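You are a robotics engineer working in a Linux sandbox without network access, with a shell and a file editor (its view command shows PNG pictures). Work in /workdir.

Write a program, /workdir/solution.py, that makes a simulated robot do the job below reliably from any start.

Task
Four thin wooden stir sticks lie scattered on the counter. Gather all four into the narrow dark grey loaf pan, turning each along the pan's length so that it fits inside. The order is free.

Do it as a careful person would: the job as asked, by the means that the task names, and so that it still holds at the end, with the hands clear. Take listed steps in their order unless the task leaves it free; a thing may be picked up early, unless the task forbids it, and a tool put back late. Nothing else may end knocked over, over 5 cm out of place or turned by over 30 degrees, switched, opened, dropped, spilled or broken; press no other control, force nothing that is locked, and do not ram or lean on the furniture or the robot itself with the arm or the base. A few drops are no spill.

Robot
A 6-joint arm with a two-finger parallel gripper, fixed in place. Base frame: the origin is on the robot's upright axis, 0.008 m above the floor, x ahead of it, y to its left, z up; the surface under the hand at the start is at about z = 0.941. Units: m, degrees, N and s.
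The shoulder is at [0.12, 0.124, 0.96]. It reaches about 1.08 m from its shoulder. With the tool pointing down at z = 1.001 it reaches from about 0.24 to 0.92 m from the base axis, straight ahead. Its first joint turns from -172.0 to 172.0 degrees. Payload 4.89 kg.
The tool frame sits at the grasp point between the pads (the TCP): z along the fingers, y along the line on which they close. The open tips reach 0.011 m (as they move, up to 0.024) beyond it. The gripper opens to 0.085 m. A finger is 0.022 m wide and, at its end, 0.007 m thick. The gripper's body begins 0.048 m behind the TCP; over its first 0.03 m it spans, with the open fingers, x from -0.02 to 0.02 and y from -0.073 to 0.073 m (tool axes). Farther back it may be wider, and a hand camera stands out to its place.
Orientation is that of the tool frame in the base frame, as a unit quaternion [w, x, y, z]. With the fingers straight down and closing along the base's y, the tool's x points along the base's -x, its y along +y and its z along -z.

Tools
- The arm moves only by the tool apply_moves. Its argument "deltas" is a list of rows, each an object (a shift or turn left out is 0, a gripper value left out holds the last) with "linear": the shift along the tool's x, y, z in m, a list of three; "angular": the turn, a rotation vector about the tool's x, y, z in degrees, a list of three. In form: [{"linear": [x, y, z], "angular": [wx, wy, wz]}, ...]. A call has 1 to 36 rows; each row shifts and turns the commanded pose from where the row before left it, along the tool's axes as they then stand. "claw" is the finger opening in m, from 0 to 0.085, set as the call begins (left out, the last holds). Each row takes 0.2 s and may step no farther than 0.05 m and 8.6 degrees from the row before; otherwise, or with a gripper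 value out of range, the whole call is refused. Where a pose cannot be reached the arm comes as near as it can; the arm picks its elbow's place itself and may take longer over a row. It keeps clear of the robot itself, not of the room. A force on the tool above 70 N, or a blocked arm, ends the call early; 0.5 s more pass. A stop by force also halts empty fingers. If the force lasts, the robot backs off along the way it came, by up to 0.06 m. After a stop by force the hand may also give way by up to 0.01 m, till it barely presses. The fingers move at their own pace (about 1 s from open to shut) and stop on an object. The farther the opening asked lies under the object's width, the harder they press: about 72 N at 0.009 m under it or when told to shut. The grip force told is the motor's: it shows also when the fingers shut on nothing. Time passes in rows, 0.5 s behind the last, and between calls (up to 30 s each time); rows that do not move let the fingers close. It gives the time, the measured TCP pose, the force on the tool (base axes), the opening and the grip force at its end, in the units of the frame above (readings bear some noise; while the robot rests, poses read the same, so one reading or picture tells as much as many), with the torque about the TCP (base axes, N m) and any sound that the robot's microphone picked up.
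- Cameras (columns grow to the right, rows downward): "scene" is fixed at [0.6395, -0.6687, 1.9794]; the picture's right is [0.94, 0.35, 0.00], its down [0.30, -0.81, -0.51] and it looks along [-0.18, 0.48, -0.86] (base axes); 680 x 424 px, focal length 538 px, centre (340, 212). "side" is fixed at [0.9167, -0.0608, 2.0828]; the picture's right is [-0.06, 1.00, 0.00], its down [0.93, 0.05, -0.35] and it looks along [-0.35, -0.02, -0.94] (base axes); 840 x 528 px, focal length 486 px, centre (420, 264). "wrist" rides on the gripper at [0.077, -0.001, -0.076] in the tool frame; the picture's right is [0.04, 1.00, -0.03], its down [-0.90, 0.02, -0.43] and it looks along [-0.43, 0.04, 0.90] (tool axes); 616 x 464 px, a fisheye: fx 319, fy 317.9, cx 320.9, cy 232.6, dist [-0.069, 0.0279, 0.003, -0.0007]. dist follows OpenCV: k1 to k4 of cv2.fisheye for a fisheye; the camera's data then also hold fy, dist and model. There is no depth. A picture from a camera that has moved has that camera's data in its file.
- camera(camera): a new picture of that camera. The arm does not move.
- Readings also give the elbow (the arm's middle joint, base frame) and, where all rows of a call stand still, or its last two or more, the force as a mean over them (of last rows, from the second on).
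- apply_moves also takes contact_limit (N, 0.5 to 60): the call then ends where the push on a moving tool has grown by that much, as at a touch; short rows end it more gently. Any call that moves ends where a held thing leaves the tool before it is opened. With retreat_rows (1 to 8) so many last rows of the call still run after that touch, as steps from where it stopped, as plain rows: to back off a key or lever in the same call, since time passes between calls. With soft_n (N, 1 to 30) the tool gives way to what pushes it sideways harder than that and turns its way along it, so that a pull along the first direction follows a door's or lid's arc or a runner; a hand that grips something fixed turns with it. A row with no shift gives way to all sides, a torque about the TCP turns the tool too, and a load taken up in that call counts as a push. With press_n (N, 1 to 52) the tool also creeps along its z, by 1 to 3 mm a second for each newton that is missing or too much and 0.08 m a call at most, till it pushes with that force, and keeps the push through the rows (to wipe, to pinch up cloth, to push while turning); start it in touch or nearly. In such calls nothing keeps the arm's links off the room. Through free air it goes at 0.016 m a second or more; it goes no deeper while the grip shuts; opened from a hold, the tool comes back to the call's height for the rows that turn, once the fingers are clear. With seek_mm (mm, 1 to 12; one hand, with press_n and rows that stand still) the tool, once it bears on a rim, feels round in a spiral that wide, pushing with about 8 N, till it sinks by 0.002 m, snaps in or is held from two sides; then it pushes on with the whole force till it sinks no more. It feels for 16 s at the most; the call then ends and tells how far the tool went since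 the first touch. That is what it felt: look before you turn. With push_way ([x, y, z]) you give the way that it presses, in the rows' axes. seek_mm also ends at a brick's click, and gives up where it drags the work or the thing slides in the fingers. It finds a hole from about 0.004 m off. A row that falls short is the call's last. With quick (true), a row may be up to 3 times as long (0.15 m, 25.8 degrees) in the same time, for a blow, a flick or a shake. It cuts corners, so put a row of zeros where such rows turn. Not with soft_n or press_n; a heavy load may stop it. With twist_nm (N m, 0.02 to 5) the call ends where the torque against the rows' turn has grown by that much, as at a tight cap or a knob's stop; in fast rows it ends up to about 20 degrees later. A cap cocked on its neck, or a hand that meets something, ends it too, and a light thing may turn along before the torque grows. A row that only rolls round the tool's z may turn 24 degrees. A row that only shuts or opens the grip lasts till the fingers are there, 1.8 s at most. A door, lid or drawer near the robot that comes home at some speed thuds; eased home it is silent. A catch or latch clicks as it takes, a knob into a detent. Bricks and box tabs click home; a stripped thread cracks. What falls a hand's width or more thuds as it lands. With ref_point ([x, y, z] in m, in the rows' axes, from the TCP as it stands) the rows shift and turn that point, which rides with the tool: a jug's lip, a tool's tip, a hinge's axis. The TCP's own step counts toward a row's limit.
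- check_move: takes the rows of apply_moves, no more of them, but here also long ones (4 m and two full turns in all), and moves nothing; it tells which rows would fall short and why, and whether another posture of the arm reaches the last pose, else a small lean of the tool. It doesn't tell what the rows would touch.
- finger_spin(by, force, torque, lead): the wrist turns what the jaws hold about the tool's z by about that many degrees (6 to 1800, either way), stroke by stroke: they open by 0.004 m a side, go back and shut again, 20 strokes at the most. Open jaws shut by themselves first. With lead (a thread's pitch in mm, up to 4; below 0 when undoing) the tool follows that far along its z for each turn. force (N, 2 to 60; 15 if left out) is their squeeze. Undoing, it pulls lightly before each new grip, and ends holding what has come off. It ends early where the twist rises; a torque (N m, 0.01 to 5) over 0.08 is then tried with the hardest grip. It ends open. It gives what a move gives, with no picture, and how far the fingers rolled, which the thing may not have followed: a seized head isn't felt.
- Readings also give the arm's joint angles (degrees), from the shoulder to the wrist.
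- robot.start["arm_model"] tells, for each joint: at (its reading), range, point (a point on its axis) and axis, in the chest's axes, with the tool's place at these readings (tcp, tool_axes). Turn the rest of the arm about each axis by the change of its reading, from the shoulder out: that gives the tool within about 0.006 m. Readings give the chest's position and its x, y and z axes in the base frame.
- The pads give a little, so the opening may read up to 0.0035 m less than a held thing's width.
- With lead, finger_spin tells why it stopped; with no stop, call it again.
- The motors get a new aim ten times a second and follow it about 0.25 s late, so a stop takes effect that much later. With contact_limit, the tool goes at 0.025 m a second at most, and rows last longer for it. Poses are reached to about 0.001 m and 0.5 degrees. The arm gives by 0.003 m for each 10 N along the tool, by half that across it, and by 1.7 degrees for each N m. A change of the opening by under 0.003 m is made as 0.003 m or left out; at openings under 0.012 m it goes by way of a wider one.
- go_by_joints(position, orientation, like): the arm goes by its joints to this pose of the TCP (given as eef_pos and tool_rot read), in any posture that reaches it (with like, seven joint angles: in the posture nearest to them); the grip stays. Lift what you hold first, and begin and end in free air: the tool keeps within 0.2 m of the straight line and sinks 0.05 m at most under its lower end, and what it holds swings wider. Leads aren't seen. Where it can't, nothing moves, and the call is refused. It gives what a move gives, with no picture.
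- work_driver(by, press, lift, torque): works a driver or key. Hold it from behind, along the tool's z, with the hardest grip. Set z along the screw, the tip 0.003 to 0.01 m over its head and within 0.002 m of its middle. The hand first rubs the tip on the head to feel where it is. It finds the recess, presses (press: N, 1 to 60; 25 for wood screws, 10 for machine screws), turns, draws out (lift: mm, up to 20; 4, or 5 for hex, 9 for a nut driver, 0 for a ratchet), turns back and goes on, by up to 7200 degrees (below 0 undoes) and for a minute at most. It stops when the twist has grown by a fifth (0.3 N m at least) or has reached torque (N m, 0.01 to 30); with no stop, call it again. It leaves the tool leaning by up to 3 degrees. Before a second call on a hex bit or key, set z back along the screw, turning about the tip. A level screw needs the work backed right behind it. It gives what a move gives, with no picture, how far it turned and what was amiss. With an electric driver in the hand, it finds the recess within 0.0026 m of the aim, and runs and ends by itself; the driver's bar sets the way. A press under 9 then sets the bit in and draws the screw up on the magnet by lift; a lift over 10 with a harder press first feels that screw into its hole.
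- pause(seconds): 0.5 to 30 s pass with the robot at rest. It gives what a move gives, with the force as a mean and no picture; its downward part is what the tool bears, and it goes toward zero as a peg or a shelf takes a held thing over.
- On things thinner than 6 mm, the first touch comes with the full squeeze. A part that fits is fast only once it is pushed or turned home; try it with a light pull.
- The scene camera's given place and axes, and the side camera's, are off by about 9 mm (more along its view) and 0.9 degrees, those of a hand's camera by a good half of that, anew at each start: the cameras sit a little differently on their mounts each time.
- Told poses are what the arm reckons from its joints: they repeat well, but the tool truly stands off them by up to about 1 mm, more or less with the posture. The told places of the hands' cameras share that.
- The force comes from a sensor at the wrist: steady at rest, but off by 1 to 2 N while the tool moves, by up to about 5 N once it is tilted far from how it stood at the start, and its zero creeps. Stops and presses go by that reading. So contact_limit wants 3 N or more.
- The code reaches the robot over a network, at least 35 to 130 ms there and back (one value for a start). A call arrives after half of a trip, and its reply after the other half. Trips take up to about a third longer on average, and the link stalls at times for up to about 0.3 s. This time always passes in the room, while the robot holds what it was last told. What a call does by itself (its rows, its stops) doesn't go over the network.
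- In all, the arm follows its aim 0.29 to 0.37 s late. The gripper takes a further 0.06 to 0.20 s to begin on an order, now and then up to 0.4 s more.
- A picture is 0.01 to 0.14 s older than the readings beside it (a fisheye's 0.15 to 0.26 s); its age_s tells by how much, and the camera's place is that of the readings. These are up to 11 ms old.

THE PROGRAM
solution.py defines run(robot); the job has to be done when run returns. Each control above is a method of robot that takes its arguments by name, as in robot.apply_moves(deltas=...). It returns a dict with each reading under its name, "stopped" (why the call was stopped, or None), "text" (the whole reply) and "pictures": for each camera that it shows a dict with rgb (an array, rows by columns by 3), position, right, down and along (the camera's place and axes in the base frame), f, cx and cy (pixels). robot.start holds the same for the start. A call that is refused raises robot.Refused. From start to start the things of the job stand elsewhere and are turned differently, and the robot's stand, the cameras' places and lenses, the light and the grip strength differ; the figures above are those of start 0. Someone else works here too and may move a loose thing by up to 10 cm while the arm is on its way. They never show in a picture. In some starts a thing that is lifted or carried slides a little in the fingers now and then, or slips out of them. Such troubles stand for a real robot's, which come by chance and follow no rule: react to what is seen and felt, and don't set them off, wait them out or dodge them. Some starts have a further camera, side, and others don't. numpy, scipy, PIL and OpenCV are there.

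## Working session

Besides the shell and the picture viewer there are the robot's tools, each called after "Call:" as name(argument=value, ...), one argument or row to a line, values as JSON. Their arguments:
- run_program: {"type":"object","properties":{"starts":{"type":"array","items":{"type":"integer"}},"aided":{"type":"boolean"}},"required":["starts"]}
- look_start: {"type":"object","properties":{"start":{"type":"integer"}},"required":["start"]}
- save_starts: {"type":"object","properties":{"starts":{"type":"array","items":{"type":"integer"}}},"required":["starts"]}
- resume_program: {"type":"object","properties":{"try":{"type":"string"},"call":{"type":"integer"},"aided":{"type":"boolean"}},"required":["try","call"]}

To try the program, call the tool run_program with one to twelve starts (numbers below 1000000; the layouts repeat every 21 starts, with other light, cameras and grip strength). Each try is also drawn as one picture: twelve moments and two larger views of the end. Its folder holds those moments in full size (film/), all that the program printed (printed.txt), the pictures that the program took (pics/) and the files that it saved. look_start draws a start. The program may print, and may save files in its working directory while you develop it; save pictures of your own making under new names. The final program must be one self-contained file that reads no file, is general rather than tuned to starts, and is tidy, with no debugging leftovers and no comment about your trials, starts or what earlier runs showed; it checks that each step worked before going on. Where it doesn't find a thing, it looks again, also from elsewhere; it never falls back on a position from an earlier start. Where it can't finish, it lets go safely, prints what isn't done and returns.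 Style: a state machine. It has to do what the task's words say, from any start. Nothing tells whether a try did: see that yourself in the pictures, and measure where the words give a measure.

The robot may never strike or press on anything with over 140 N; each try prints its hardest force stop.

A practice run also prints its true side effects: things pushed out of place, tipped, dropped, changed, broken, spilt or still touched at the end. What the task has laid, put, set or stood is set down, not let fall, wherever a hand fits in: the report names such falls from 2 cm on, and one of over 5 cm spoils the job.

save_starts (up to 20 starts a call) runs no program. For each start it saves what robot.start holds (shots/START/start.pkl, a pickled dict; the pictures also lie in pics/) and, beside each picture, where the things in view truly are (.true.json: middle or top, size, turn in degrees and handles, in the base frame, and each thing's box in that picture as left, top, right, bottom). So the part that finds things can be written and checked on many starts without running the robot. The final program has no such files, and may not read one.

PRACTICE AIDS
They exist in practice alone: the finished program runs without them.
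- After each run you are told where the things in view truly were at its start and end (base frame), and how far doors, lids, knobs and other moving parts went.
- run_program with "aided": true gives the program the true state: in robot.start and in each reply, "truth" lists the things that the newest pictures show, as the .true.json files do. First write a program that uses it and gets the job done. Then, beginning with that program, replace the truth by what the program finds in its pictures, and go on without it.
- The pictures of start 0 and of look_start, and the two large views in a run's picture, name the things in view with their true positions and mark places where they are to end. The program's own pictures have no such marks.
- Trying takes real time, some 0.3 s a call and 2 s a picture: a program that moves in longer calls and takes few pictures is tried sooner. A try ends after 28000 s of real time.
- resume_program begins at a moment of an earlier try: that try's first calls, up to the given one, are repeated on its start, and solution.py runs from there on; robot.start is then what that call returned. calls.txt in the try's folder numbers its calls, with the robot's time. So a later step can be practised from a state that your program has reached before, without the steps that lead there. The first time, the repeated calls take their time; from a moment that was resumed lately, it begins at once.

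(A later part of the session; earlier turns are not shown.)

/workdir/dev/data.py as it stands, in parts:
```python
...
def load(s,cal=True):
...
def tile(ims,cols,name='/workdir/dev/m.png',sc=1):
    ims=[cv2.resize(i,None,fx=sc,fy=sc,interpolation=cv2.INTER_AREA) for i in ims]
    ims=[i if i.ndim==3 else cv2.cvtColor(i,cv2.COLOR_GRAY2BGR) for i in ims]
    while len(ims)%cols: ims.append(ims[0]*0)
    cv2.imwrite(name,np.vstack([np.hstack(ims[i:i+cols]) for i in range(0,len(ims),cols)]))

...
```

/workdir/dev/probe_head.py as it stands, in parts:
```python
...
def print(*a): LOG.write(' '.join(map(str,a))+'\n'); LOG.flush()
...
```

Call:
run_program(
  starts=[1050,1051,1052,1053,1054,1055,1056,1057,1058,1059,1060],
)

```text
start 1050: the program ran to its end; ended at 365 s after 170 calls; force stops 0; side effects: none; picture: runs/023_start1050/film.png
truly, at the start (base frame, m): stir stick middle [0.862, 0.211, 0.942], turned -2.0 degrees; loaf pan middle [0.582, -0.013, 0.977], turned 144.0 degrees; stir stick middle [0.44, -0.25, 0.942], turned 40.0 degrees; stir stick middle [0.314, -0.45, 0.942], turned 33.0 degrees; stir stick middle [0.806, 0.06, 0.942], turned 32.0 degrees; lid middle [0.385, -0.359, 1.22], turned 168.0 degrees
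truly, at the end (base frame, m): stir stick middle [0.584, -0.014, 0.952], turned -31.0 degrees; loaf pan middle [0.583, -0.014, 0.977], turned 144.0 degrees; stir stick middle [0.583, -0.012, 0.947], turned -31.0 degrees; stir stick middle [0.584, -0.015, 0.955], turned -41.0 degrees; stir stick middle [0.584, -0.012, 0.95], turned -42.0 degrees; tin lid middle [0.866, -0.147, 0.996], turned -87.0 degrees; cookie tin middle [0.866, -0.147, 0.971], turned -87.0 degrees; butter dish cover middle [0.95, 0.05, 0.991], turned -17.0 degrees; jar lid middle [1.104, 0.0, 1.163], turned 0.0 degrees; butter middle [0.95, 0.05, 0.962], turned -17.0 degrees
A stick has slipped from the fingers, 0.00 m over the counter.
A stick has slipped from the fingers, 0.09 m over the counter.
All four sticks lie in the pan.

start 1051: the program ran to its end; ended at 323 s after 162 calls; force stops 0; side effects: none; picture: runs/023_start1051/film.png
truly, at the start (base frame, m): stir stick middle [0.767, 0.182, 0.834], turned 4.0 degrees; loaf pan middle [0.436, -0.059, 0.864], turned 86.0 degrees; stir stick middle [0.382, -0.263, 0.834], turned 41.0 degrees; stir stick middle [0.271, -0.402, 0.834], turned 36.0 degrees; stir stick middle [0.715, 0.062, 0.834], turned 35.0 degrees; preserving jar middle [0.676, -0.084, 0.911], turned 22.0 degrees
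truly, at the end (base frame, m): stir stick middle [0.463, -0.1, 0.843], turned 107.0 degrees; loaf pan middle [0.462, -0.1, 0.864], turned 84.0 degrees; stir stick middle [0.462, -0.1, 0.837], turned 106.0 degrees; stir stick middle [0.462, -0.1, 0.84], turned 62.0 degrees; stir stick middle [0.462, -0.099, 0.846], turned 62.0 degrees; preserving jar middle [0.676, -0.084, 0.911], turned 22.0 degrees; tin lid middle [0.833, -0.135, 0.884], turned 12.0 degrees; butter dish cover middle [0.839, 0.053, 0.876], turned -17.0 degrees; jar lid middle [0.976, 0.054, 1.036], turned -42.0 degrees; cookie tin middle [0.833, -0.135, 0.86], turned 12.0 degrees
truly, parts that move: right white cupboard door turns from 0 (shut) to 92 (open) degrees: 0 at the start, 0 to 0 on the way, 0 at the end; fourth oak door turns from 0 (shut) to 105 (open) degrees: 0 at the start, 0 to 0 on the way, 0 at the end
A stick has slipped from the fingers, 0.08 m over the counter.
A stick has slipped from the fingers, 0.08 m over the counter.
All four sticks lie in the pan.

start 1052: the program ran to its end; ended at 253 s after 114 calls; force stops 0; side effects: none; picture: runs/023_start1052/film.png
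truly, at the start (base frame, m): stir stick middle [0.806, 0.094, 0.857], turned 8.0 degrees; loaf pan middle [0.432, -0.139, 0.888], turned -48.0 degrees; stir stick middle [0.419, -0.289, 0.857], turned 61.0 degrees; stir stick middle [0.277, -0.449, 0.857], turned 17.0 degrees; stir stick middle [0.734, -0.022, 0.857], turned 17.0 degrees; napkin middle [0.574, -0.413, 0.86], its own corners [[0.462, -0.455, 0.859], [0.589, -0.53, 0.859], [0.681, -0.373, 0.865], [0.557, -0.299, 0.863]], 100% lying open; serving platter middle [0.524, -0.487, 0.871], turned -35.0 degrees; tin lid middle [0.751, -0.216, 0.911], turned -94.0 degrees; tomato middle [0.479, -0.542, 0.882], turned -49.0 degrees
truly, at the end (base frame, m): stir stick middle [0.431, -0.138, 0.866], turned -38.0 degrees; loaf pan middle [0.43, -0.138, 0.888], turned -50.0 degrees; stir stick middle [0.43, -0.137, 0.869], turned 119.0 degrees; stir stick middle [0.43, -0.138, 0.86], turned -38.0 degrees; stir stick middle [0.43, -0.139, 0.863], turned -63.0 degrees; napkin middle [0.574, -0.413, 0.86], its own corners [[0.462, -0.455, 0.859], [0.589, -0.53, 0.859], [0.681, -0.373, 0.865], [0.557, -0.299, 0.863]], 100% lying open; serving platter middle [0.524, -0.487, 0.871], turned -35.0 degrees; tomato middle [0.479, -0.542, 0.882], turned -49.0 degrees
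truly, parts that move: right white cupboard door turns from 0 (shut) to 92 (open) degrees: 0 at the start, 0 to 0 on the way, 0 at the end
All four sticks lie in the pan.

start 1053: the program ran to its end; ended at 259 s after 113 calls; force stops 0; side effects: none; picture: runs/023_start1053/film.png
truly, at the start (base frame, m): stir stick middle [0.836, 0.084, 0.972], turned -20.0 degrees; loaf pan middle [0.514, -0.079, 1.008], turned 70.0 degrees; stir stick middle [0.367, -0.357, 0.972], turned 55.0 degrees; stir stick middle [0.234, -0.498, 0.972], turned 6.0 degrees; stir stick middle [0.761, -0.045, 0.972], turned 25.0 degrees; tomato middle [0.484, -0.62, 1.002], turned -47.0 degrees; serving platter middle [0.534, -0.556, 0.988], turned -33.0 degrees; tomato middle [0.415, -0.671, 0.999], turned -46.0 degrees; napkin middle [0.59, -0.469, 0.975], its own corners [[0.462, -0.521, 0.975], [0.61, -0.602, 0.975], [0.711, -0.42, 0.981], [0.566, -0.339, 0.979]], 100% lying open
truly, at the end (base frame, m): stir stick middle [0.523, -0.087, 0.986], turned 51.0 degrees; loaf pan middle [0.521, -0.086, 1.008], turned 71.0 degrees; stir stick middle [0.522, -0.087, 0.979], turned 50.0 degrees; stir stick middle [0.521, -0.083, 0.976], turned 90.0 degrees; stir stick middle [0.523, -0.084, 0.983], turned 90.0 degrees; tin lid middle [0.85, -0.28, 1.028], turned -72.0 degrees; cookie tin middle [0.85, -0.28, 1.002], turned -72.0 degrees
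All four sticks lie in the pan.

start 1054: the program ran to its end; ended at 247 s after 114 calls; force stops 0; side effects: none; picture: runs/023_start1054/film.png
truly, at the start (base frame, m): stir stick middle [0.841, 0.143, 0.98], turned -14.0 degrees; loaf pan middle [0.516, -0.035, 1.016], turned 126.0 degrees; stir stick middle [0.393, -0.265, 0.98], turned 42.0 degrees; stir stick middle [0.251, -0.476, 0.98], turned 11.0 degrees; stir stick middle [0.776, -0.027, 0.98], turned 44.0 degrees
truly, at the end (base frame, m): stir stick middle [0.511, -0.036, 0.994], turned -72.0 degrees; loaf pan middle [0.513, -0.035, 1.016], turned 126.0 degrees; stir stick middle [0.51, -0.034, 0.987], turned 107.0 degrees; stir stick middle [0.516, -0.037, 0.984], turned -36.0 degrees; stir stick middle [0.513, -0.034, 0.991], turned 143.0 degrees; tin lid middle [0.811, -0.198, 1.037], turned -64.0 degrees; cookie tin middle [0.811, -0.198, 1.01], turned -64.0 degrees
All four sticks lie in the pan.

start 1055: the program ran to its end; ended at 263 s after 118 calls; force stops 0; side effects: none; picture: runs/023_start1055/film.png
truly, at the start (base frame, m): stir stick middle [0.796, 0.129, 0.964], turned -19.0 degrees; loaf pan middle [0.432, -0.093, 1.0], turned -40.0 degrees; stir stick middle [0.37, -0.306, 0.964], turned 54.0 degrees; stir stick middle [0.237, -0.499, 0.964], turned 21.0 degrees; stir stick middle [0.734, -0.002, 0.964], turned 19.0 degrees; jar of barley middle [0.642, -0.183, 1.053], turned -3.0 degrees; spice jar middle [0.617, 0.034, 1.018], turned 71.0 degrees
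truly, at the end (base frame, m): stir stick middle [0.436, -0.096, 0.975], turned -27.0 degrees; loaf pan middle [0.434, -0.094, 1.0], turned -41.0 degrees; stir stick middle [0.434, -0.094, 0.972], turned 126.0 degrees; stir stick middle [0.437, -0.097, 0.968], turned -28.0 degrees; stir stick middle [0.441, -0.103, 0.977], turned -52.0 degrees; jar of barley middle [0.642, -0.183, 1.053], turned -3.0 degrees; spice jar middle [0.617, 0.034, 1.018], turned 71.0 degrees; tin lid middle [0.82, -0.222, 1.026], turned -75.0 degrees
A stick has slipped from the fingers, 0.08 m over the counter.
The missing stick shows in the pan.
All four sticks lie in the pan.

start 1056: the program ran to its end; ended at 415 s after 210 calls; force stops 0; side effects: none; picture: runs/023_start1056/film.png
truly, at the start (base frame, m): stir stick middle [0.8, 0.163, 0.844], turned -4.0 degrees; loaf pan middle [0.491, -0.077, 0.875], turned 164.0 degrees; stir stick middle [0.476, -0.25, 0.844], turned 74.0 degrees; stir stick middle [0.326, -0.393, 0.844], turned 5.0 degrees; stir stick middle [0.738, 0.062, 0.844], turned 34.0 degrees
truly, at the end (base frame, m): stir stick middle [0.477, -0.065, 0.85], turned -30.0 degrees; loaf pan middle [0.491, -0.077, 0.875], turned 164.0 degrees; stir stick middle [0.486, -0.077, 0.854], turned 85.0 degrees; stir stick middle [0.489, -0.076, 0.848], turned -10.0 degrees; stir stick middle [0.495, -0.078, 0.854], turned -23.0 degrees; tin lid middle [0.818, -0.164, 0.897], turned -83.0 degrees; napkin middle [0.642, -0.341, 0.847], its own corners [[0.536, -0.397, 0.847], [0.67, -0.454, 0.847], [0.742, -0.288, 0.851], [0.609, -0.232, 0.848]], 100% lying open; cookie tin middle [0.818, -0.164, 0.872], turned -83.0 degrees;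 serving platter middle [0.602, -0.422, 0.858], turned -27.0 degrees
truly, parts that move: right white cupboard door turns from 0 (shut) to 92 (open) degrees: 0 at the start, 0 to 0 on the way, 0 at the end; fourth oak door turns from 0 (shut) to 105 (open) degrees: 0 at the start, 0 to 0 on the way, 0 at the end
A stick has slipped from the fingers, 0.08 m over the counter.
A stick has slipped from the fingers, 0.06 m over the counter.
The missing stick shows in the pan.
A stick has slipped from the fingers, 0.08 m over the counter.
A stick has slipped from the fingers, 0.08 m over the counter.
All four sticks lie in the pan.

start 1057: the program ran to its end; ended at 249 s after 113 calls; force stops 0; side effects: none; picture: runs/023_start1057/film.png
truly, at the start (base frame, m): stir stick middle [0.837, 0.202, 0.95], turned 13.0 degrees; loaf pan middle [0.57, -0.014, 0.985], turned -67.0 degrees; stir stick middle [0.416, -0.284, 0.95], turned 46.0 degrees; stir stick middle [0.3, -0.428, 0.95], turned 0.0 degrees; stir stick middle [0.778, 0.049, 0.95], turned 47.0 degrees
truly, at the end (base frame, m): stir stick middle [0.573, -0.016, 0.963], turned -82.0 degrees; loaf pan middle [0.571, -0.016, 0.985], turned -67.0 degrees; stir stick middle [0.57, -0.014, 0.954], turned 128.0 degrees; stir stick middle [0.571, -0.015, 0.957], turned -84.0 degrees; stir stick middle [0.57, -0.015, 0.96], turned 128.0 degrees; tin lid middle [0.844, -0.128, 1.006], turned 1.0 degrees; cookie tin middle [0.844, -0.128, 0.979], turned 1.0 degrees
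All four sticks lie in the pan.

start 1058: the program ran to its end; ended at 248 s after 118 calls; force stops 0; side effects: none; picture: runs/023_start1058/film.png
truly, at the start (base frame, m): stir stick middle [0.845, 0.211, 0.871], turned 0.0 degrees; loaf pan middle [0.612, 0.046, 0.903], turned -150.0 degrees; stir stick middle [0.48, -0.236, 0.871], turned 50.0 degrees; stir stick middle [0.373, -0.425, 0.871], turned 18.0 degrees; stir stick middle [0.803, 0.063, 0.871], turned 28.0 degrees
truly, at the end (base frame, m): stir stick middle [0.624, 0.049, 0.877], turned 33.0 degrees; loaf pan middle [0.612, 0.046, 0.903], turned -150.0 degrees; stir stick middle [0.626, 0.052, 0.874], turned 23.0 degrees; stir stick middle [0.636, 0.06, 0.874], turned -152.0 degrees; stir stick middle [0.609, 0.042, 0.874], turned 27.0 degrees; tin lid middle [0.827, -0.105, 0.928], turned -22.0 degrees; cookie tin middle [0.827, -0.105, 0.901], turned -22.0 degrees; jar lid middle [1.064, 0.065, 1.097], turned -41.0 degrees; butter dish cover middle [0.922, 0.061, 0.915], turned -16.0 degrees; butter middle [0.922, 0.061, 0.888], turned -16.0 degrees; butter dish middle [0.922, 0.061, 0.875], turned -16.0 degrees
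truly, parts that move: right white cupboard door turns from 0 (shut) to 92 (open) degrees: 10.3 at the start, 10.3 to 10.3 on the way, 10.3 at the end; third oak door turns from 0 (shut) to 105 (open) degrees: 0 at the start, 0 to 0 on the way, 0 at the end
A stick has slipped from the fingers, 0.04 m over the counter.
The missing stick shows in the pan.
All four sticks lie in the pan.

start 1059: the program ran to its end; ended at 249 s after 113 calls; force stops 0; side effects: none; picture: runs/023_start1059/film.png
truly, at the start (base frame, m): stir stick middle [0.813, 0.182, 0.863], turned -10.0 degrees; loaf pan middle [0.488, -0.086, 0.895], turned -80.0 degrees; stir stick middle [0.456, -0.276, 0.863], turned 55.0 degrees; stir stick middle [0.333, -0.484, 0.863], turned 18.0 degrees; stir stick middle [0.693, 0.041, 0.863], turned 27.0 degrees; tomato middle [0.516, -0.569, 0.887], turned -38.0 degrees; tomato middle [0.571, -0.516, 0.89], turned -40.0 degrees
truly, at the end (base frame, m): stir stick middle [0.492, -0.088, 0.876], turned 78.0 degrees; loaf pan middle [0.49, -0.088, 0.895], turned -80.0 degrees; stir stick middle [0.491, -0.088, 0.87], turned 77.0 degrees; stir stick middle [0.49, -0.087, 0.867], turned 122.0 degrees; stir stick middle [0.491, -0.087, 0.873], turned 122.0 degrees; tin lid middle [0.854, -0.172, 0.919], turned -45.0 degrees; butter dish cover middle [0.886, 0.039, 0.907], turned -15.0 degrees; cookie tin middle [0.854, -0.172, 0.893], turned -45.0 degrees; jar lid middle [1.027, 0.044, 1.081], turned -40.0 degrees
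truly, parts that move: right white cupboard door turns from 0 (shut) to 92 (open) degrees: 0 at the start, 0 to 0 on the way, 0 at the end
All four sticks lie in the pan.

start 1060: the program ran to its end; ended at 261 s after 114 calls; force stops 0; side effects: none; picture: runs/023_start1060/film.png
truly, at the start (base frame, m): stir stick middle [0.823, 0.011, 0.878], turned -21.0 degrees; loaf pan middle [0.545, -0.108, 0.91], turned 107.0 degrees; stir stick middle [0.398, -0.337, 0.878], turned 30.0 degrees; stir stick middle [0.26, -0.502, 0.878], turned -9.0 degrees; stir stick middle [0.73, -0.065, 0.878], turned 31.0 degrees; tomato middle [0.465, -0.594, 0.904], turned -52.0 degrees; serving platter middle [0.514, -0.54, 0.892], turned -38.0 degrees; tomato middle [0.4, -0.634, 0.902], turned -50.0 degrees; napkin middle [0.571, -0.466, 0.881], its own corners [[0.453, -0.503, 0.881], [0.579, -0.587, 0.881], [0.683, -0.431, 0.887], [0.559, -0.348, 0.885]], 100% lying open; tomato middle [0.453, -0.658, 0.904], turned -52.0 degrees
truly, at the end (base frame, m): stir stick middle [0.546, -0.11, 0.889], turned -50.0 degrees; loaf pan middle [0.547, -0.11, 0.91], turned 107.0 degrees; stir stick middle [0.547, -0.11, 0.883], turned 130.0 degrees; stir stick middle [0.547, -0.11, 0.886], turned -95.0 degrees; stir stick middle [0.547, -0.11, 0.892], turned 86.0 degrees; tin lid middle [0.78, -0.287, 0.936], turned -23.0 degrees; jar lid middle [1.031, -0.136, 1.084], turned -52.0 degrees; butter dish cover middle [0.891, -0.112, 0.922], turned -27.0 degrees; butter middle [0.891, -0.112, 0.896], turned -27.0 degrees; cookie tin middle [0.78, -0.287, 0.909], turned -23.0 degrees; butter dish middle [0.891, -0.112, 0.882], turned -27.0 degrees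; pepper shaker middle [0.959, -0.004, 0.928], turned -52.0 degrees
All four sticks lie in the pan.
```

View /workdir/runs/023_start1056/film.png

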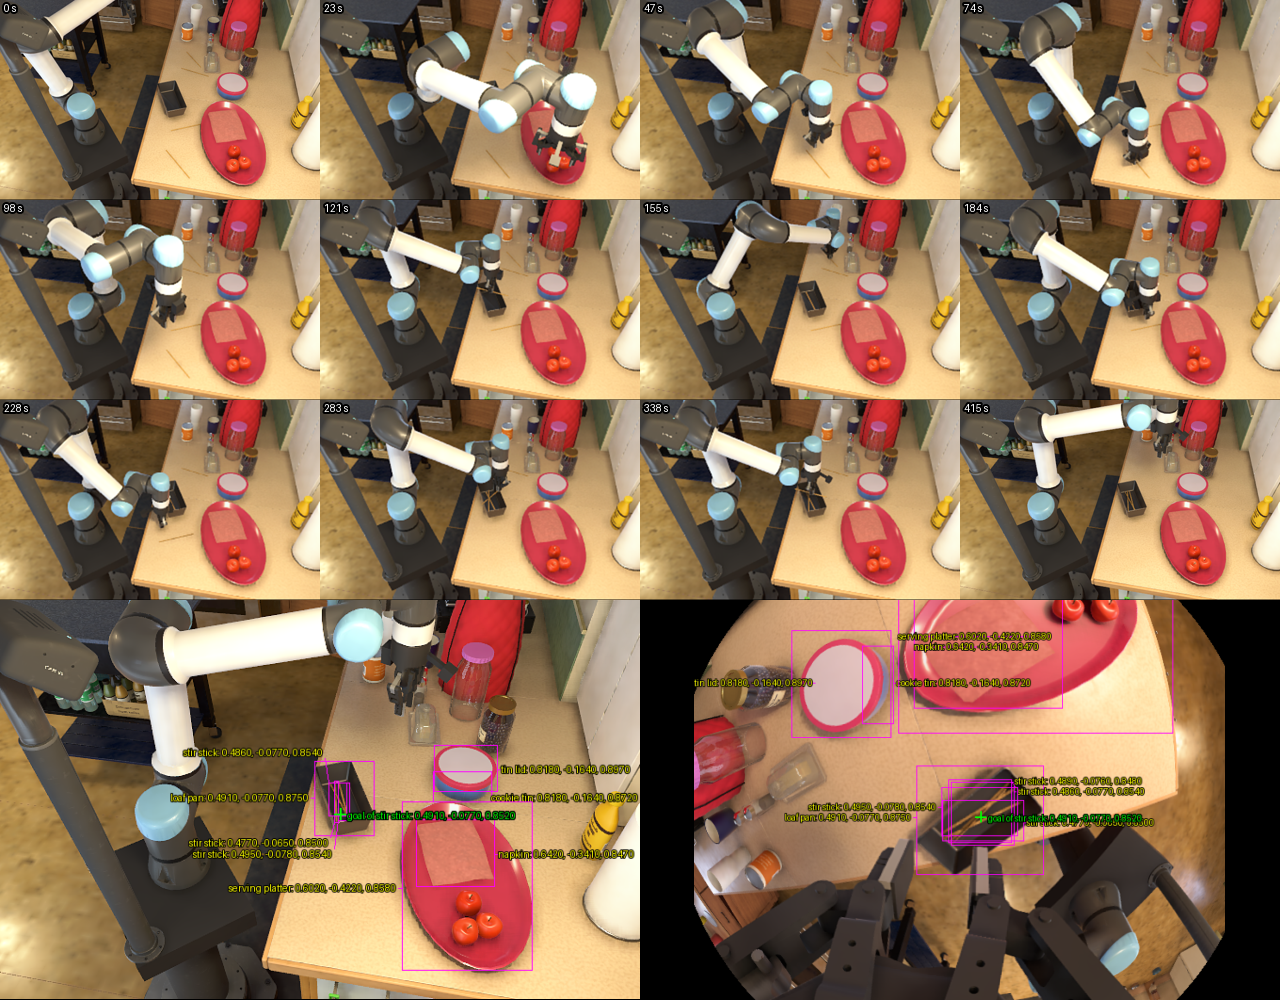

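View /workdir/runs/023_start1051/film.png

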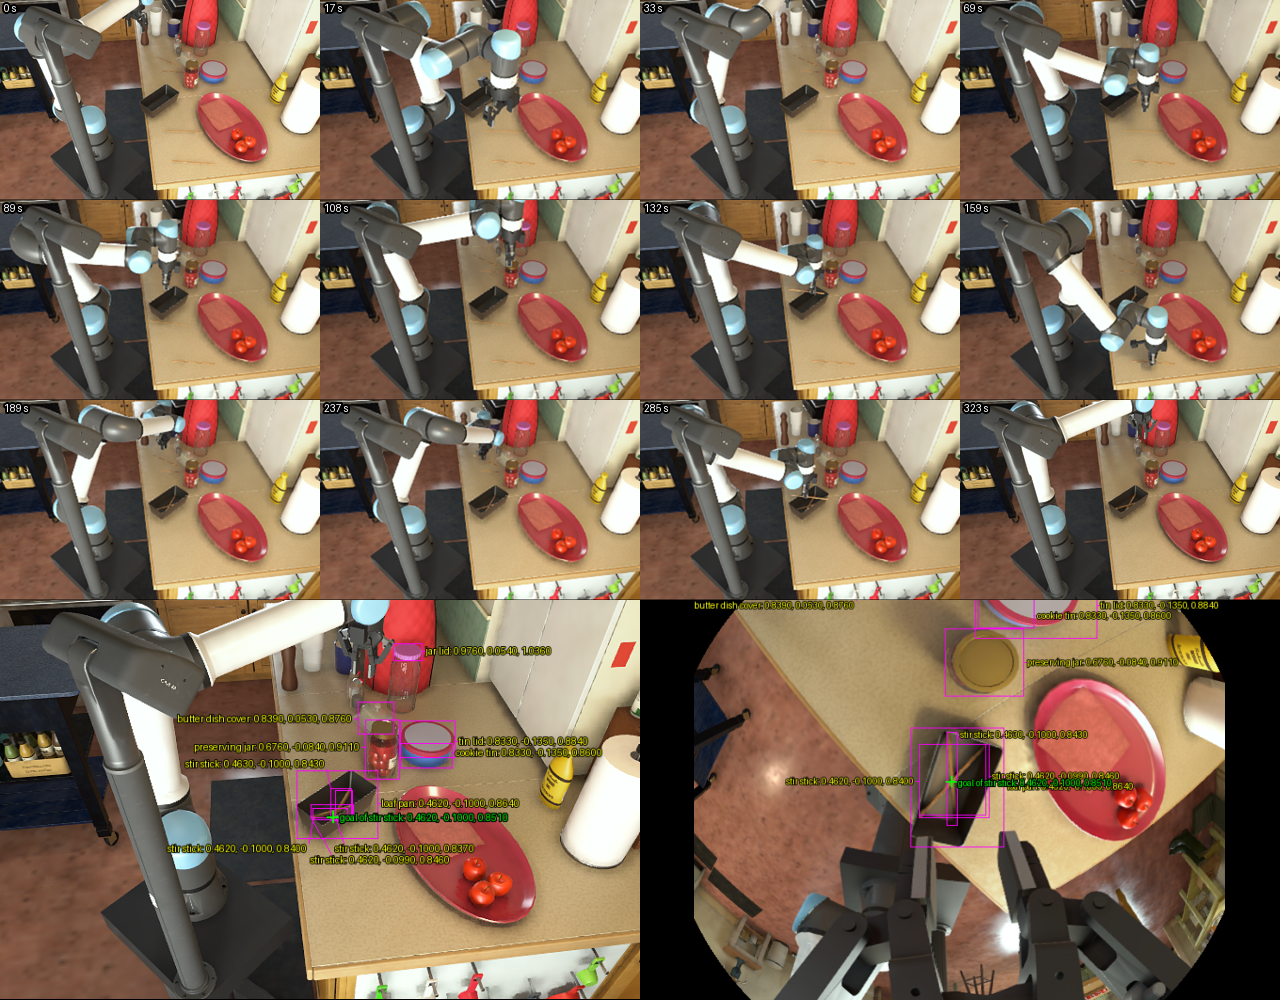

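```bash
cd /workdir/runs/023_start1051 && ls . pics | tr '\n' ' ' | sed 's/[0-9]*_wrist.json//g' | cut -c1-1200; echo; sed -n '40,46p' calls.txt | cut -c1-250
```

```text
.: calls.txt film film.png pics printed.txt solution.py  pics: 000_scene.json 000_scene.png 000_side.json 000_side.png  000_wrist.png  003_wrist.png  006_wrist.png  008_wrist.png  012_wrist.png  014_wrist.png  017_wrist.png  020_wrist.png  022_wrist.png  025_wrist.png  027_wrist.png  030_wrist.png  042_wrist.png  056_wrist.png  060_wrist.png  062_wrist.png  064_wrist.png  067_wrist.png  070_wrist.png  073_wrist.png  075_wrist.png  077_wrist.png  089_wrist.png  096_wrist.png  099_wrist.png  110_wrist.png  117_wrist.png  119_wrist.png  133_wrist.png  136_wrist.png  138_wrist.png  140_wrist.png  143_wrist.png  153_wrist.png  160_wrist.png  162_wrist.png  173_wrist.png  179_wrist.png  183_wrist.png  185_wrist.png  187_wrist.png  189_wrist.png  192_wrist.png  194_wrist.png  196_wrist.png 

40 86.8 s apply_moves
41 89.1 s apply_moves
42 91.0 s apply_moves
43 91.1 s camera
44 93.4 s apply_moves
45 95.1 s apply_moves
46 95.2 s camera
```

```bash
cd /workdir/dev && cat > t_end.py <<'E'
from data import *
import json
ims=[]
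for d in sorted(glob.glob('/workdir/runs/%s_start*'%sys.argv[1])):
    f=sorted(glob.glob(d+'/pics/*_wrist.png'))[-8]
    im=cv2.imread(f)[0:260,170:470]; im=(255*(im/255.)**.75).astype(np.uint8); im=cv2.resize(im,None,fx=1.3,fy=1.3)
    cv2.putText(im,d.split('start')[-1],(5,20),0,.7,(255,255,255),2); ims.append(im)
tile(ims,4)
E
python t_end.py 023; python - <<'E'
import json,glob,numpy as np
for f in sorted(glob.glob('/workdir/runs/023_start1051/pics/*_wrist.json'))[12:19]:
    j=json.load(open(f)); print(f[-14:],np.round(j['position'],3))
E
sed -n '30,43p' ../runs/023_start1051/calls.txt | tr '\n' ';'
```

```text
042_wrist.json [ 0.321 -0.195  1.092]
056_wrist.json [ 0.422 -0.044  1.152]
060_wrist.json [ 0.319 -0.051  1.281]
062_wrist.json [ 0.43  -0.063  1.281]
064_wrist.json [0.359 0.043 1.282]
067_wrist.json [ 0.438 -0.102  1.151]
070_wrist.json [ 0.325 -0.036  1.282]
30 61.4 s apply_moves;31 68.9 s apply_moves;32 69.1 s camera;33 71.3 s apply_moves;34 75.8 s apply_moves;35 78.2 s apply_moves;36 79.7 s apply_moves;37 80.8 s apply_moves;38 82.1 s apply_moves;39 84.0 s apply_moves;40 86.8 s apply_moves;41 89.1 s apply_moves;42 91.0 s apply_moves;43 91.1 s camera;
```

View /workdir/dev/m.png

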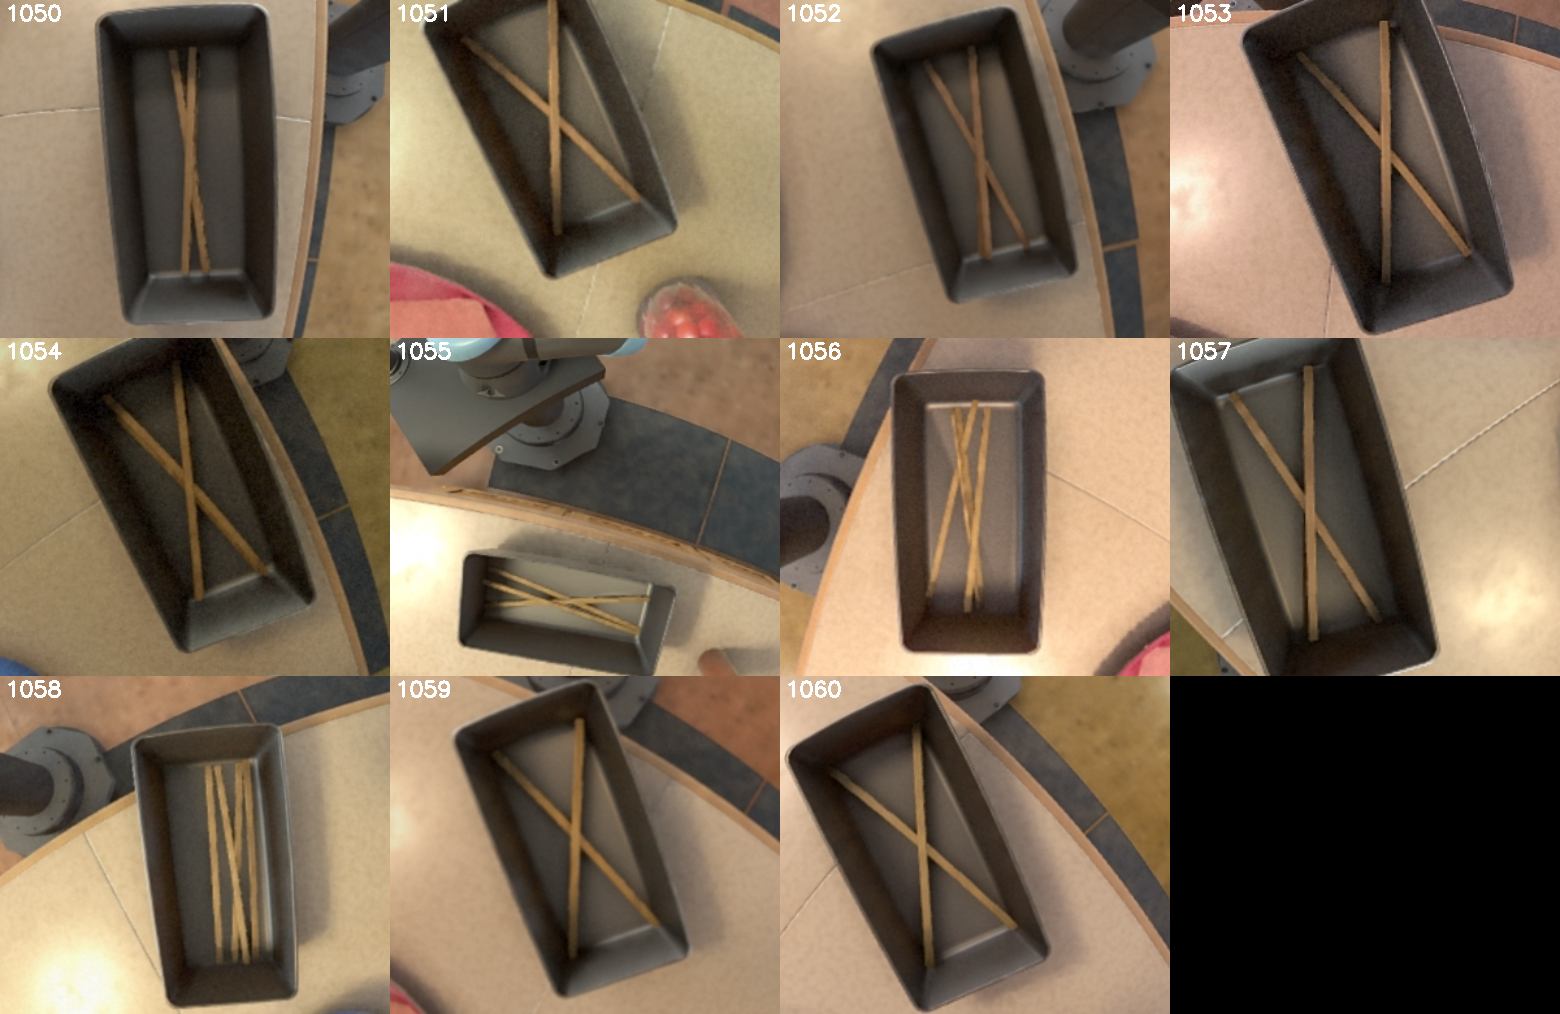

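Call:
run_program(
  starts=[1061,1062,1063,1064,1065,1066,1067,1068,1069,1070],
)

```text
start 1061: the program ran to its end; ended at 256 s after 113 calls; force stops 0; side effects: none; picture: runs/024_start1061/film.png
truly, at the start (base frame, m): stir stick middle [0.78, 0.223, 0.933], turned -10.0 degrees; loaf pan middle [0.532, 0.003, 0.967], turned 108.0 degrees; stir stick middle [0.406, -0.289, 0.933], turned 70.0 degrees; stir stick middle [0.278, -0.488, 0.933], turned 33.0 degrees; stir stick middle [0.727, 0.051, 0.933], turned 49.0 degrees; napkin middle [0.634, -0.38, 0.936], its own corners [[0.52, -0.448, 0.936], [0.672, -0.504, 0.936], [0.742, -0.315, 0.942], [0.592, -0.26, 0.94]], 100% lying open; tin lid middle [0.791, -0.113, 0.988], turned -28.0 degrees
truly, at the end (base frame, m): stir stick middle [0.535, 0.001, 0.943], turned -67.0 degrees; loaf pan middle [0.534, 0.0, 0.967], turned 108.0 degrees; stir stick middle [0.538, -0.001, 0.94], turned 103.0 degrees; stir stick middle [0.536, 0.0, 0.937], turned 113.0 degrees; stir stick middle [0.536, 0.001, 0.946], turned 103.0 degrees; tin lid middle [0.791, -0.113, 0.988], turned -28.0 degrees; butter dish cover middle [0.872, 0.076, 0.981], turned -22.0 degrees; cookie tin middle [0.791, -0.113, 0.962], turned -28.0 degrees; butter middle [0.872, 0.076, 0.952], turned -22.0 degrees; butter dish middle [0.872, 0.077, 0.938], turned -22.0 degrees; pepper shaker middle [0.926, 0.199, 0.988], turned -39.0 degrees
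All four sticks lie in the pan.

start 1062: the program ran to its end; ended at 244 s after 113 calls; force stops 0; side effects: none; picture: runs/024_start1062/film.png
truly, at the start (base frame, m): stir stick middle [0.812, 0.185, 0.851], turned -12.0 degrees; loaf pan middle [0.568, -0.009, 0.882], turned 113.0 degrees; stir stick middle [0.441, -0.266, 0.851], turned 58.0 degrees; stir stick middle [0.365, -0.443, 0.851], turned 29.0 degrees; stir stick middle [0.729, 0.057, 0.851], turned 46.0 degrees
truly, at the end (base frame, m): stir stick middle [0.574, -0.007, 0.866], turned -89.0 degrees; loaf pan middle [0.575, -0.008, 0.882], turned 113.0 degrees; stir stick middle [0.575, -0.008, 0.859], turned 90.0 degrees; stir stick middle [0.575, -0.008, 0.856], turned 135.0 degrees; stir stick middle [0.575, -0.007, 0.863], turned 135.0 degrees; tin lid middle [0.857, -0.16, 0.906], turned -36.0 degrees; jar lid middle [1.025, 0.056, 1.071], turned -40.0 degrees; cookie tin middle [0.857, -0.16, 0.88], turned -36.0 degrees; butter dish cover middle [0.887, 0.051, 0.894], turned -15.0 degrees; butter middle [0.887, 0.051, 0.868], turned -15.0 degrees; butter dish middle [0.887, 0.051, 0.855], turned -15.0 degrees
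truly, parts that move: right white cupboard door turns from 0 (shut) to 92 (open) degrees: 0 at the start, 0 to 0 on the way, 0 at the end
All four sticks lie in the pan.

start 1063: the program ran to its end; ended at 549 s after 270 calls; force stops 0; side effects: none; picture: runs/024_start1063/film.png
truly, at the start (base frame, m): stir stick middle [0.874, 0.369, 0.944], turned 18.0 degrees; loaf pan middle [0.738, -0.051, 0.978], turned 85.0 degrees; stir stick middle [0.844, -0.232, 0.944], turned 107.0 degrees; stir stick middle [0.82, -0.465, 0.944], turned 67.0 degrees; stir stick middle [0.893, 0.222, 0.944], turned 84.0 degrees
truly, at the end (base frame, m): stir stick middle [0.736, -0.055, 0.959], turned 81.0 degrees; loaf pan middle [0.734, -0.055, 0.978], turned 87.0 degrees; stir stick middle [0.732, -0.056, 0.957], turned 92.0 degrees; stir stick middle [0.736, -0.056, 0.949], turned 91.0 degrees; stir stick middle [0.736, -0.057, 0.954], turned 81.0 degrees; tin lid middle [1.084, 0.105, 0.997], turned -25.0 degrees
A stick has slipped from the fingers, 0.09 m over the counter.
A stick has slipped from the fingers, 0.00 m over the counter.
A stick has slipped from the fingers, 0.09 m over the counter.
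A stick has slipped from the fingers, 0.09 m over the counter.
A stick has slipped from the fingers, 0.00 m over the counter.
A stick has slipped from the fingers, 0.09 m over the counter.
All four sticks lie in the pan.

start 1064: the program ran to its end; ended at 262 s after 123 calls; force stops 0; side effects: none; picture: runs/024_start1064/film.png
truly, at the start (base frame, m): stir stick middle [0.825, 0.121, 0.864], turned -24.0 degrees; loaf pan middle [0.515, -0.023, 0.896], turned -56.0 degrees; stir stick middle [0.289, -0.184, 0.864], turned 50.0 degrees; stir stick middle [0.26, -0.408, 0.864], turned 20.0 degrees; stir stick middle [0.737, 0.007, 0.864], turned 24.0 degrees; baking box middle [0.51, -0.216, 0.927], turned -45.0 degrees
truly, at the end (base frame, m): stir stick middle [0.518, -0.023, 0.871], turned -67.0 degrees; loaf pan middle [0.516, -0.025, 0.896], turned -55.0 degrees; stir stick middle [0.517, -0.025, 0.868], turned 130.0 degrees; stir stick middle [0.523, -0.032, 0.874], turned -58.0 degrees; stir stick middle [0.518, -0.025, 0.873], turned -51.0 degrees; baking box middle [0.51, -0.216, 0.927], turned -45.0 degrees; tin lid middle [0.771, -0.208, 0.916], turned -22.0 degrees; butter dish cover middle [0.845, -0.021, 0.909], turned -7.0 degrees; cookie tin middle [0.771, -0.208, 0.892], turned -22.0 degrees; butter middle [0.845, -0.021, 0.882], turned -7.0 degrees; jar lid middle [1.025, -0.051, 1.077], turned -50.0 degrees; butter dish middle [0.845, -0.021, 0.869], turned -7.0 degrees
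truly, parts that move: right white cupboard door turns from 0 (shut) to 92 (open) degrees: 0 at the start, 0 to 0 on the way, 0 at the end
All four sticks lie in the pan.

start 1065: the program ran to its end; ended at 323 s after 148 calls; force stops 0; side effects: none; picture: runs/024_start1065/film.png
truly, at the start (base frame, m): stir stick middle [0.836, 0.048, 0.837], turned -9.0 degrees; loaf pan middle [0.45, -0.178, 0.868], turned -56.0 degrees; stir stick middle [0.41, -0.343, 0.837], turned 37.0 degrees; stir stick middle [0.283, -0.468, 0.837], turned 25.0 degrees; stir stick middle [0.771, -0.071, 0.837], turned 26.0 degrees; tin lid middle [0.791, -0.288, 0.891], turned 1.0 degrees; cookie tin middle [0.791, -0.288, 0.865], turned 1.0 degrees; butter dish cover middle [0.895, -0.138, 0.88], turned 30.0 degrees; butter middle [0.895, -0.138, 0.854], turned 30.0 degrees; butter dish middle [0.895, -0.138, 0.841], turned 30.0 degrees; jar lid middle [1.038, -0.124, 1.055], turned -50.0 degrees; napkin middle [0.601, -0.456, 0.84], its own corners [[0.488, -0.495, 0.84], [0.612, -0.572, 0.84], [0.709, -0.418, 0.845], [0.587, -0.342, 0.844]], 100% lying open; pepper shaker middle [0.965, 0.002, 0.885], turned -50.0 degrees
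truly, at the end (base frame, m): stir stick middle [0.45, -0.184, 0.849], turned -76.0 degrees; loaf pan middle [0.45, -0.181, 0.868], turned -57.0 degrees; stir stick middle [0.452, -0.182, 0.846], turned 143.0 degrees; stir stick middle [0.45, -0.183, 0.841], turned -37.0 degrees; stir stick middle [0.452, -0.183, 0.844], turned -76.0 degrees; tin lid middle [0.791, -0.288, 0.891], turned 1.0 degrees; napkin middle [0.601, -0.456, 0.84], its own corners [[0.488, -0.495, 0.84], [0.612, -0.572, 0.84], [0.709, -0.418, 0.845], [0.587, -0.342, 0.844]], 100% lying open; cookie tin middle [0.791, -0.288, 0.865], turned 1.0 degrees
truly, parts that move: fourth oak door turns from 0 (shut) to 105 (open) degrees: 0 at the start, 0 to 0 on the way, 0 at the end
All four sticks lie in the pan.

start 1066: the program ran to its end; ended at 541 s after 267 calls; force stops 0; side effects: none; picture: runs/024_start1066/film.png
truly, at the start (base frame, m): stir stick middle [0.819, 0.028, 0.876], turned -2.0 degrees; loaf pan middle [0.613, -0.129, 0.908], turned 33.0 degrees; stir stick middle [0.327, -0.331, 0.876], turned 47.0 degrees; stir stick middle [0.239, -0.502, 0.876], turned 15.0 degrees; stir stick middle [0.725, -0.119, 0.876], turned 27.0 degrees; tomato middle [0.454, -0.634, 0.903], turned -52.0 degrees; tomato middle [0.389, -0.675, 0.9], turned -50.0 degrees; serving platter middle [0.504, -0.579, 0.89], turned -38.0 degrees; tomato middle [0.442, -0.699, 0.902], turned -52.0 degrees; napkin middle [0.56, -0.504, 0.879], its own corners [[0.441, -0.542, 0.879], [0.569, -0.625, 0.879], [0.673, -0.466, 0.885], [0.547, -0.385, 0.881]], 100% lying open
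truly, at the end (base frame, m): stir stick middle [0.58, -0.154, 0.881], turned 34.0 degrees; loaf pan middle [0.608, -0.127, 0.908], turned 34.0 degrees; stir stick middle [0.588, -0.147, 0.881], turned -143.0 degrees; stir stick middle [0.596, -0.144, 0.879], turned 44.0 degrees; stir stick middle [0.609, -0.128, 0.882], turned -135.0 degrees; jar lid middle [1.021, -0.166, 1.1], turned -52.0 degrees; butter dish cover middle [0.856, -0.126, 0.921], turned -58.0 degrees; tin lid middle [0.799, -0.332, 0.934], turned -85.0 degrees; butter middle [0.856, -0.126, 0.894], turned -58.0 degrees; butter dish middle [0.856, -0.126, 0.88], turned -58.0 degrees; storage jar middle [1.021, -0.166, 0.989], turned -52.0 degrees; cookie tin middle [0.799, -0.332, 0.907], turned -85.0 degrees; pepper shaker middle [0.947, -0.034, 0.922], turned -52.0 degrees; salt shaker middle [0.992, 0.002, 0.922], turned -52.0 degrees
truly, parts that move: fourth oak door turns from 0 (shut) to 105 (open) degrees: 0 at the start, 0 to 0 on the way, 0 at the end
A stick has slipped from the fingers, 0.09 m over the counter.
A stick has slipped from the fingers, 0.09 m over the counter.
A stick has slipped from the fingers, 0.09 m over the counter.
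A stick has slipped from the fingers, 0.14 m over the counter.
A stick has slipped from the fingers, 0.08 m over the counter.
All four sticks lie in the pan.

start 1067: the program ran to its end; ended at 346 s after 161 calls; force stops 0; side effects: none; picture: runs/024_start1067/film.png
truly, at the start (base frame, m): stir stick middle [0.892, 0.225, 0.976], turned -4.0 degrees; loaf pan middle [0.659, 0.063, 1.012], turned -103.0 degrees; stir stick middle [0.418, -0.275, 0.976], turned 68.0 degrees; stir stick middle [0.37, -0.494, 0.976], turned 27.0 degrees; stir stick middle [0.825, 0.052, 0.976], turned 42.0 degrees; food can middle [0.44, -0.103, 1.031], turned 9.0 degrees; steel tumbler middle [0.578, -0.184, 1.063], turned -123.0 degrees
truly, at the end (base frame, m): stir stick middle [0.663, 0.081, 0.98], turned 79.0 degrees; loaf pan middle [0.659, 0.063, 1.012], turned -103.0 degrees; stir stick middle [0.659, 0.058, 0.983], turned -108.0 degrees; stir stick middle [0.664, 0.061, 0.98], turned 82.0 degrees; stir stick middle [0.666, 0.087, 0.98], turned 79.0 degrees; tin lid middle [0.88, -0.136, 1.036], turned -3.0 degrees; butter dish cover middle [1.029, 0.062, 1.025], turned -37.0 degrees; pepper shaker middle [1.005, 0.22, 1.03], turned -67.0 degrees; cookie tin middle [0.88, -0.136, 1.008], turned -3.0 degrees; jar lid middle [1.182, 0.022, 1.205], turned 18.0 degrees; butter middle [1.029, 0.062, 0.995], turned -37.0 degrees; steel tumbler middle [0.578, -0.184, 1.063], turned -123.0 degrees; butter dish middle [1.029, 0.062, 0.98], turned -37.0 degrees
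A stick has slipped from the fingers, 0.28 m over the counter.
A stick has slipped from the fingers, 0.19 m over the counter.
A stick has slipped from the fingers, 0.06 m over the counter.
The missing stick shows in the pan.
All four sticks lie in the pan.

start 1068: the program ran to its end; ended at 343 s after 171 calls; force stops 0; side effects: none; picture: runs/024_start1068/film.png
truly, at the start (base frame, m): stir stick middle [0.783, 0.092, 0.863], turned -10.0 degrees; loaf pan middle [0.576, -0.076, 0.895], turned 45.0 degrees; stir stick middle [0.37, -0.329, 0.863], turned 69.0 degrees; stir stick middle [0.23, -0.472, 0.863], turned 25.0 degrees; stir stick middle [0.715, -0.057, 0.863], turned 21.0 degrees; tin lid middle [0.77, -0.265, 0.913], turned -7.0 degrees; cookie tin middle [0.77, -0.265, 0.889], turned -7.0 degrees; butter dish cover middle [0.851, -0.073, 0.907], turned -22.0 degrees
truly, at the end (base frame, m): stir stick middle [0.575, -0.079, 0.875], turned 34.0 degrees; loaf pan middle [0.574, -0.078, 0.895], turned 45.0 degrees; stir stick middle [0.574, -0.076, 0.869], turned 31.0 degrees; stir stick middle [0.574, -0.079, 0.866], turned 58.0 degrees; stir stick middle [0.574, -0.079, 0.872], turned 58.0 degrees; jar lid middle [0.993, -0.086, 1.082], turned -47.0 degrees; butter dish cover middle [0.851, -0.073, 0.907], turned -22.0 degrees; butter middle [0.851, -0.073, 0.88], turned -22.0 degrees; pepper shaker middle [0.91, 0.039, 0.908], turned -47.0 degrees; butter dish middle [0.851, -0.073, 0.867], turned -22.0 degrees; tin lid middle [0.77, -0.265, 0.913], turned -7.0 degrees; storage jar middle [0.993, -0.086, 0.974], turned -47.0 degrees; salt shaker middle [0.953, 0.078, 0.908], turned -47.0 degrees; cookie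 tin middle [0.77, -0.265, 0.889], turned -7.0 degrees
truly, parts that move: right white cupboard door turns from 0 (shut) to 92 (open) degrees: 0 at the start, 0 to 0 on the way, 0 at the end; third oak door turns from 0 (shut) to 105 (open) degrees: 0 at the start, 0 to 0 on the way, 0 at the end
A stick has slipped from the fingers, 0.08 m over the counter.
A stick has slipped from the fingers, 0.08 m over the counter.
A stick has slipped from the fingers, 0.08 m over the counter.
The missing stick shows in the pan.
All four sticks lie in the pan.

start 1069: the program ran to its end; ended at 247 s after 111 calls; force stops 0; side effects: none; picture: runs/024_start1069/film.png
truly, at the start (base frame, m): stir stick middle [0.839, -0.018, 0.859], turned -29.0 degrees; loaf pan middle [0.473, -0.228, 0.891], turned 92.0 degrees; stir stick middle [0.398, -0.379, 0.859], turned 59.0 degrees; stir stick middle [0.275, -0.539, 0.859], turned -1.0 degrees; stir stick middle [0.738, -0.092, 0.859], turned 19.0 degrees; tin lid middle [0.794, -0.292, 0.913], turned -4.0 degrees
truly, at the end (base frame, m): stir stick middle [0.479, -0.233, 0.872], turned -111.0 degrees; loaf pan middle [0.478, -0.233, 0.891], turned 91.0 degrees; stir stick middle [0.478, -0.232, 0.866], turned 69.0 degrees; stir stick middle [0.478, -0.233, 0.863], turned -67.0 degrees; stir stick middle [0.479, -0.233, 0.869], turned 113.0 degrees; napkin middle [0.597, -0.49, 0.862], its own corners [[0.481, -0.529, 0.862], [0.608, -0.609, 0.862], [0.708, -0.452, 0.868], [0.582, -0.373, 0.866]], 100% lying open; serving platter middle [0.543, -0.564, 0.874], turned -37.0 degrees; tomato middle [0.495, -0.619, 0.886], turned -51.0 degrees
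truly, parts that move: fourth oak door turns from 0 (shut) to 105 (open) degrees: 0 at the start, 0 to 0 on the way, 0 at the end
All four sticks lie in the pan.

start 1070: the program ran to its end; ended at 380 s after 178 calls; force stops 0; side effects: none; picture: runs/024_start1070/film.png
truly, at the start (base frame, m): stir stick middle [0.841, 0.23, 0.898], turned 1.0 degrees; loaf pan middle [0.562, 0.014, 0.931], turned 153.0 degrees; stir stick middle [0.493, -0.252, 0.898], turned 49.0 degrees; stir stick middle [0.391, -0.441, 0.898], turned 21.0 degrees; stir stick middle [0.812, 0.071, 0.898], turned 32.0 degrees; napkin middle [0.69, -0.345, 0.902], its own corners [[0.582, -0.408, 0.901], [0.726, -0.462, 0.901], [0.793, -0.283, 0.907], [0.651, -0.23, 0.906]], 100% lying open; serving platter middle [0.652, -0.431, 0.913], turned -25.0 degrees; tomato middle [0.614, -0.496, 0.925], turned -39.0 degrees; tomato middle [0.559, -0.55, 0.923], turned -37.0 degrees; tomato middle [0.617, -0.562, 0.925], turned -39.0 degrees
truly, at the end (base frame, m): stir stick middle [0.563, 0.014, 0.908], turned -4.0 degrees; loaf pan middle [0.564, 0.015, 0.931], turned 153.0 degrees; stir stick middle [0.561, 0.016, 0.905], turned 132.0 degrees; stir stick middle [0.565, 0.014, 0.902], turned -5.0 degrees; stir stick middle [0.566, 0.015, 0.911], turned 131.0 degrees; tin lid middle [0.904, -0.115, 0.949], turned -49.0 degrees; cookie tin middle [0.904, -0.115, 0.925], turned -49.0 degrees
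A stick has slipped from the fingers, 0.09 m over the counter.
A stick has slipped from the fingers, 0.03 m over the counter.
The missing stick shows in the pan.
A stick has slipped from the fingers, 0.09 m over the counter.
A stick has slipped from the fingers, 0.09 m over the counter.
All four sticks lie in the pan.
```

```bash
cd /workdir/dev && cp ../solution.py sol_run023.py && sed -i 's/fx=1.3,fy=1.3/fx=.9,fy=.9/; s/tile(ims,4)/tile(ims,5 if len(ims)<11 else 6)/' t_end.py && python t_end.py 024
```

```text
(no output)
```

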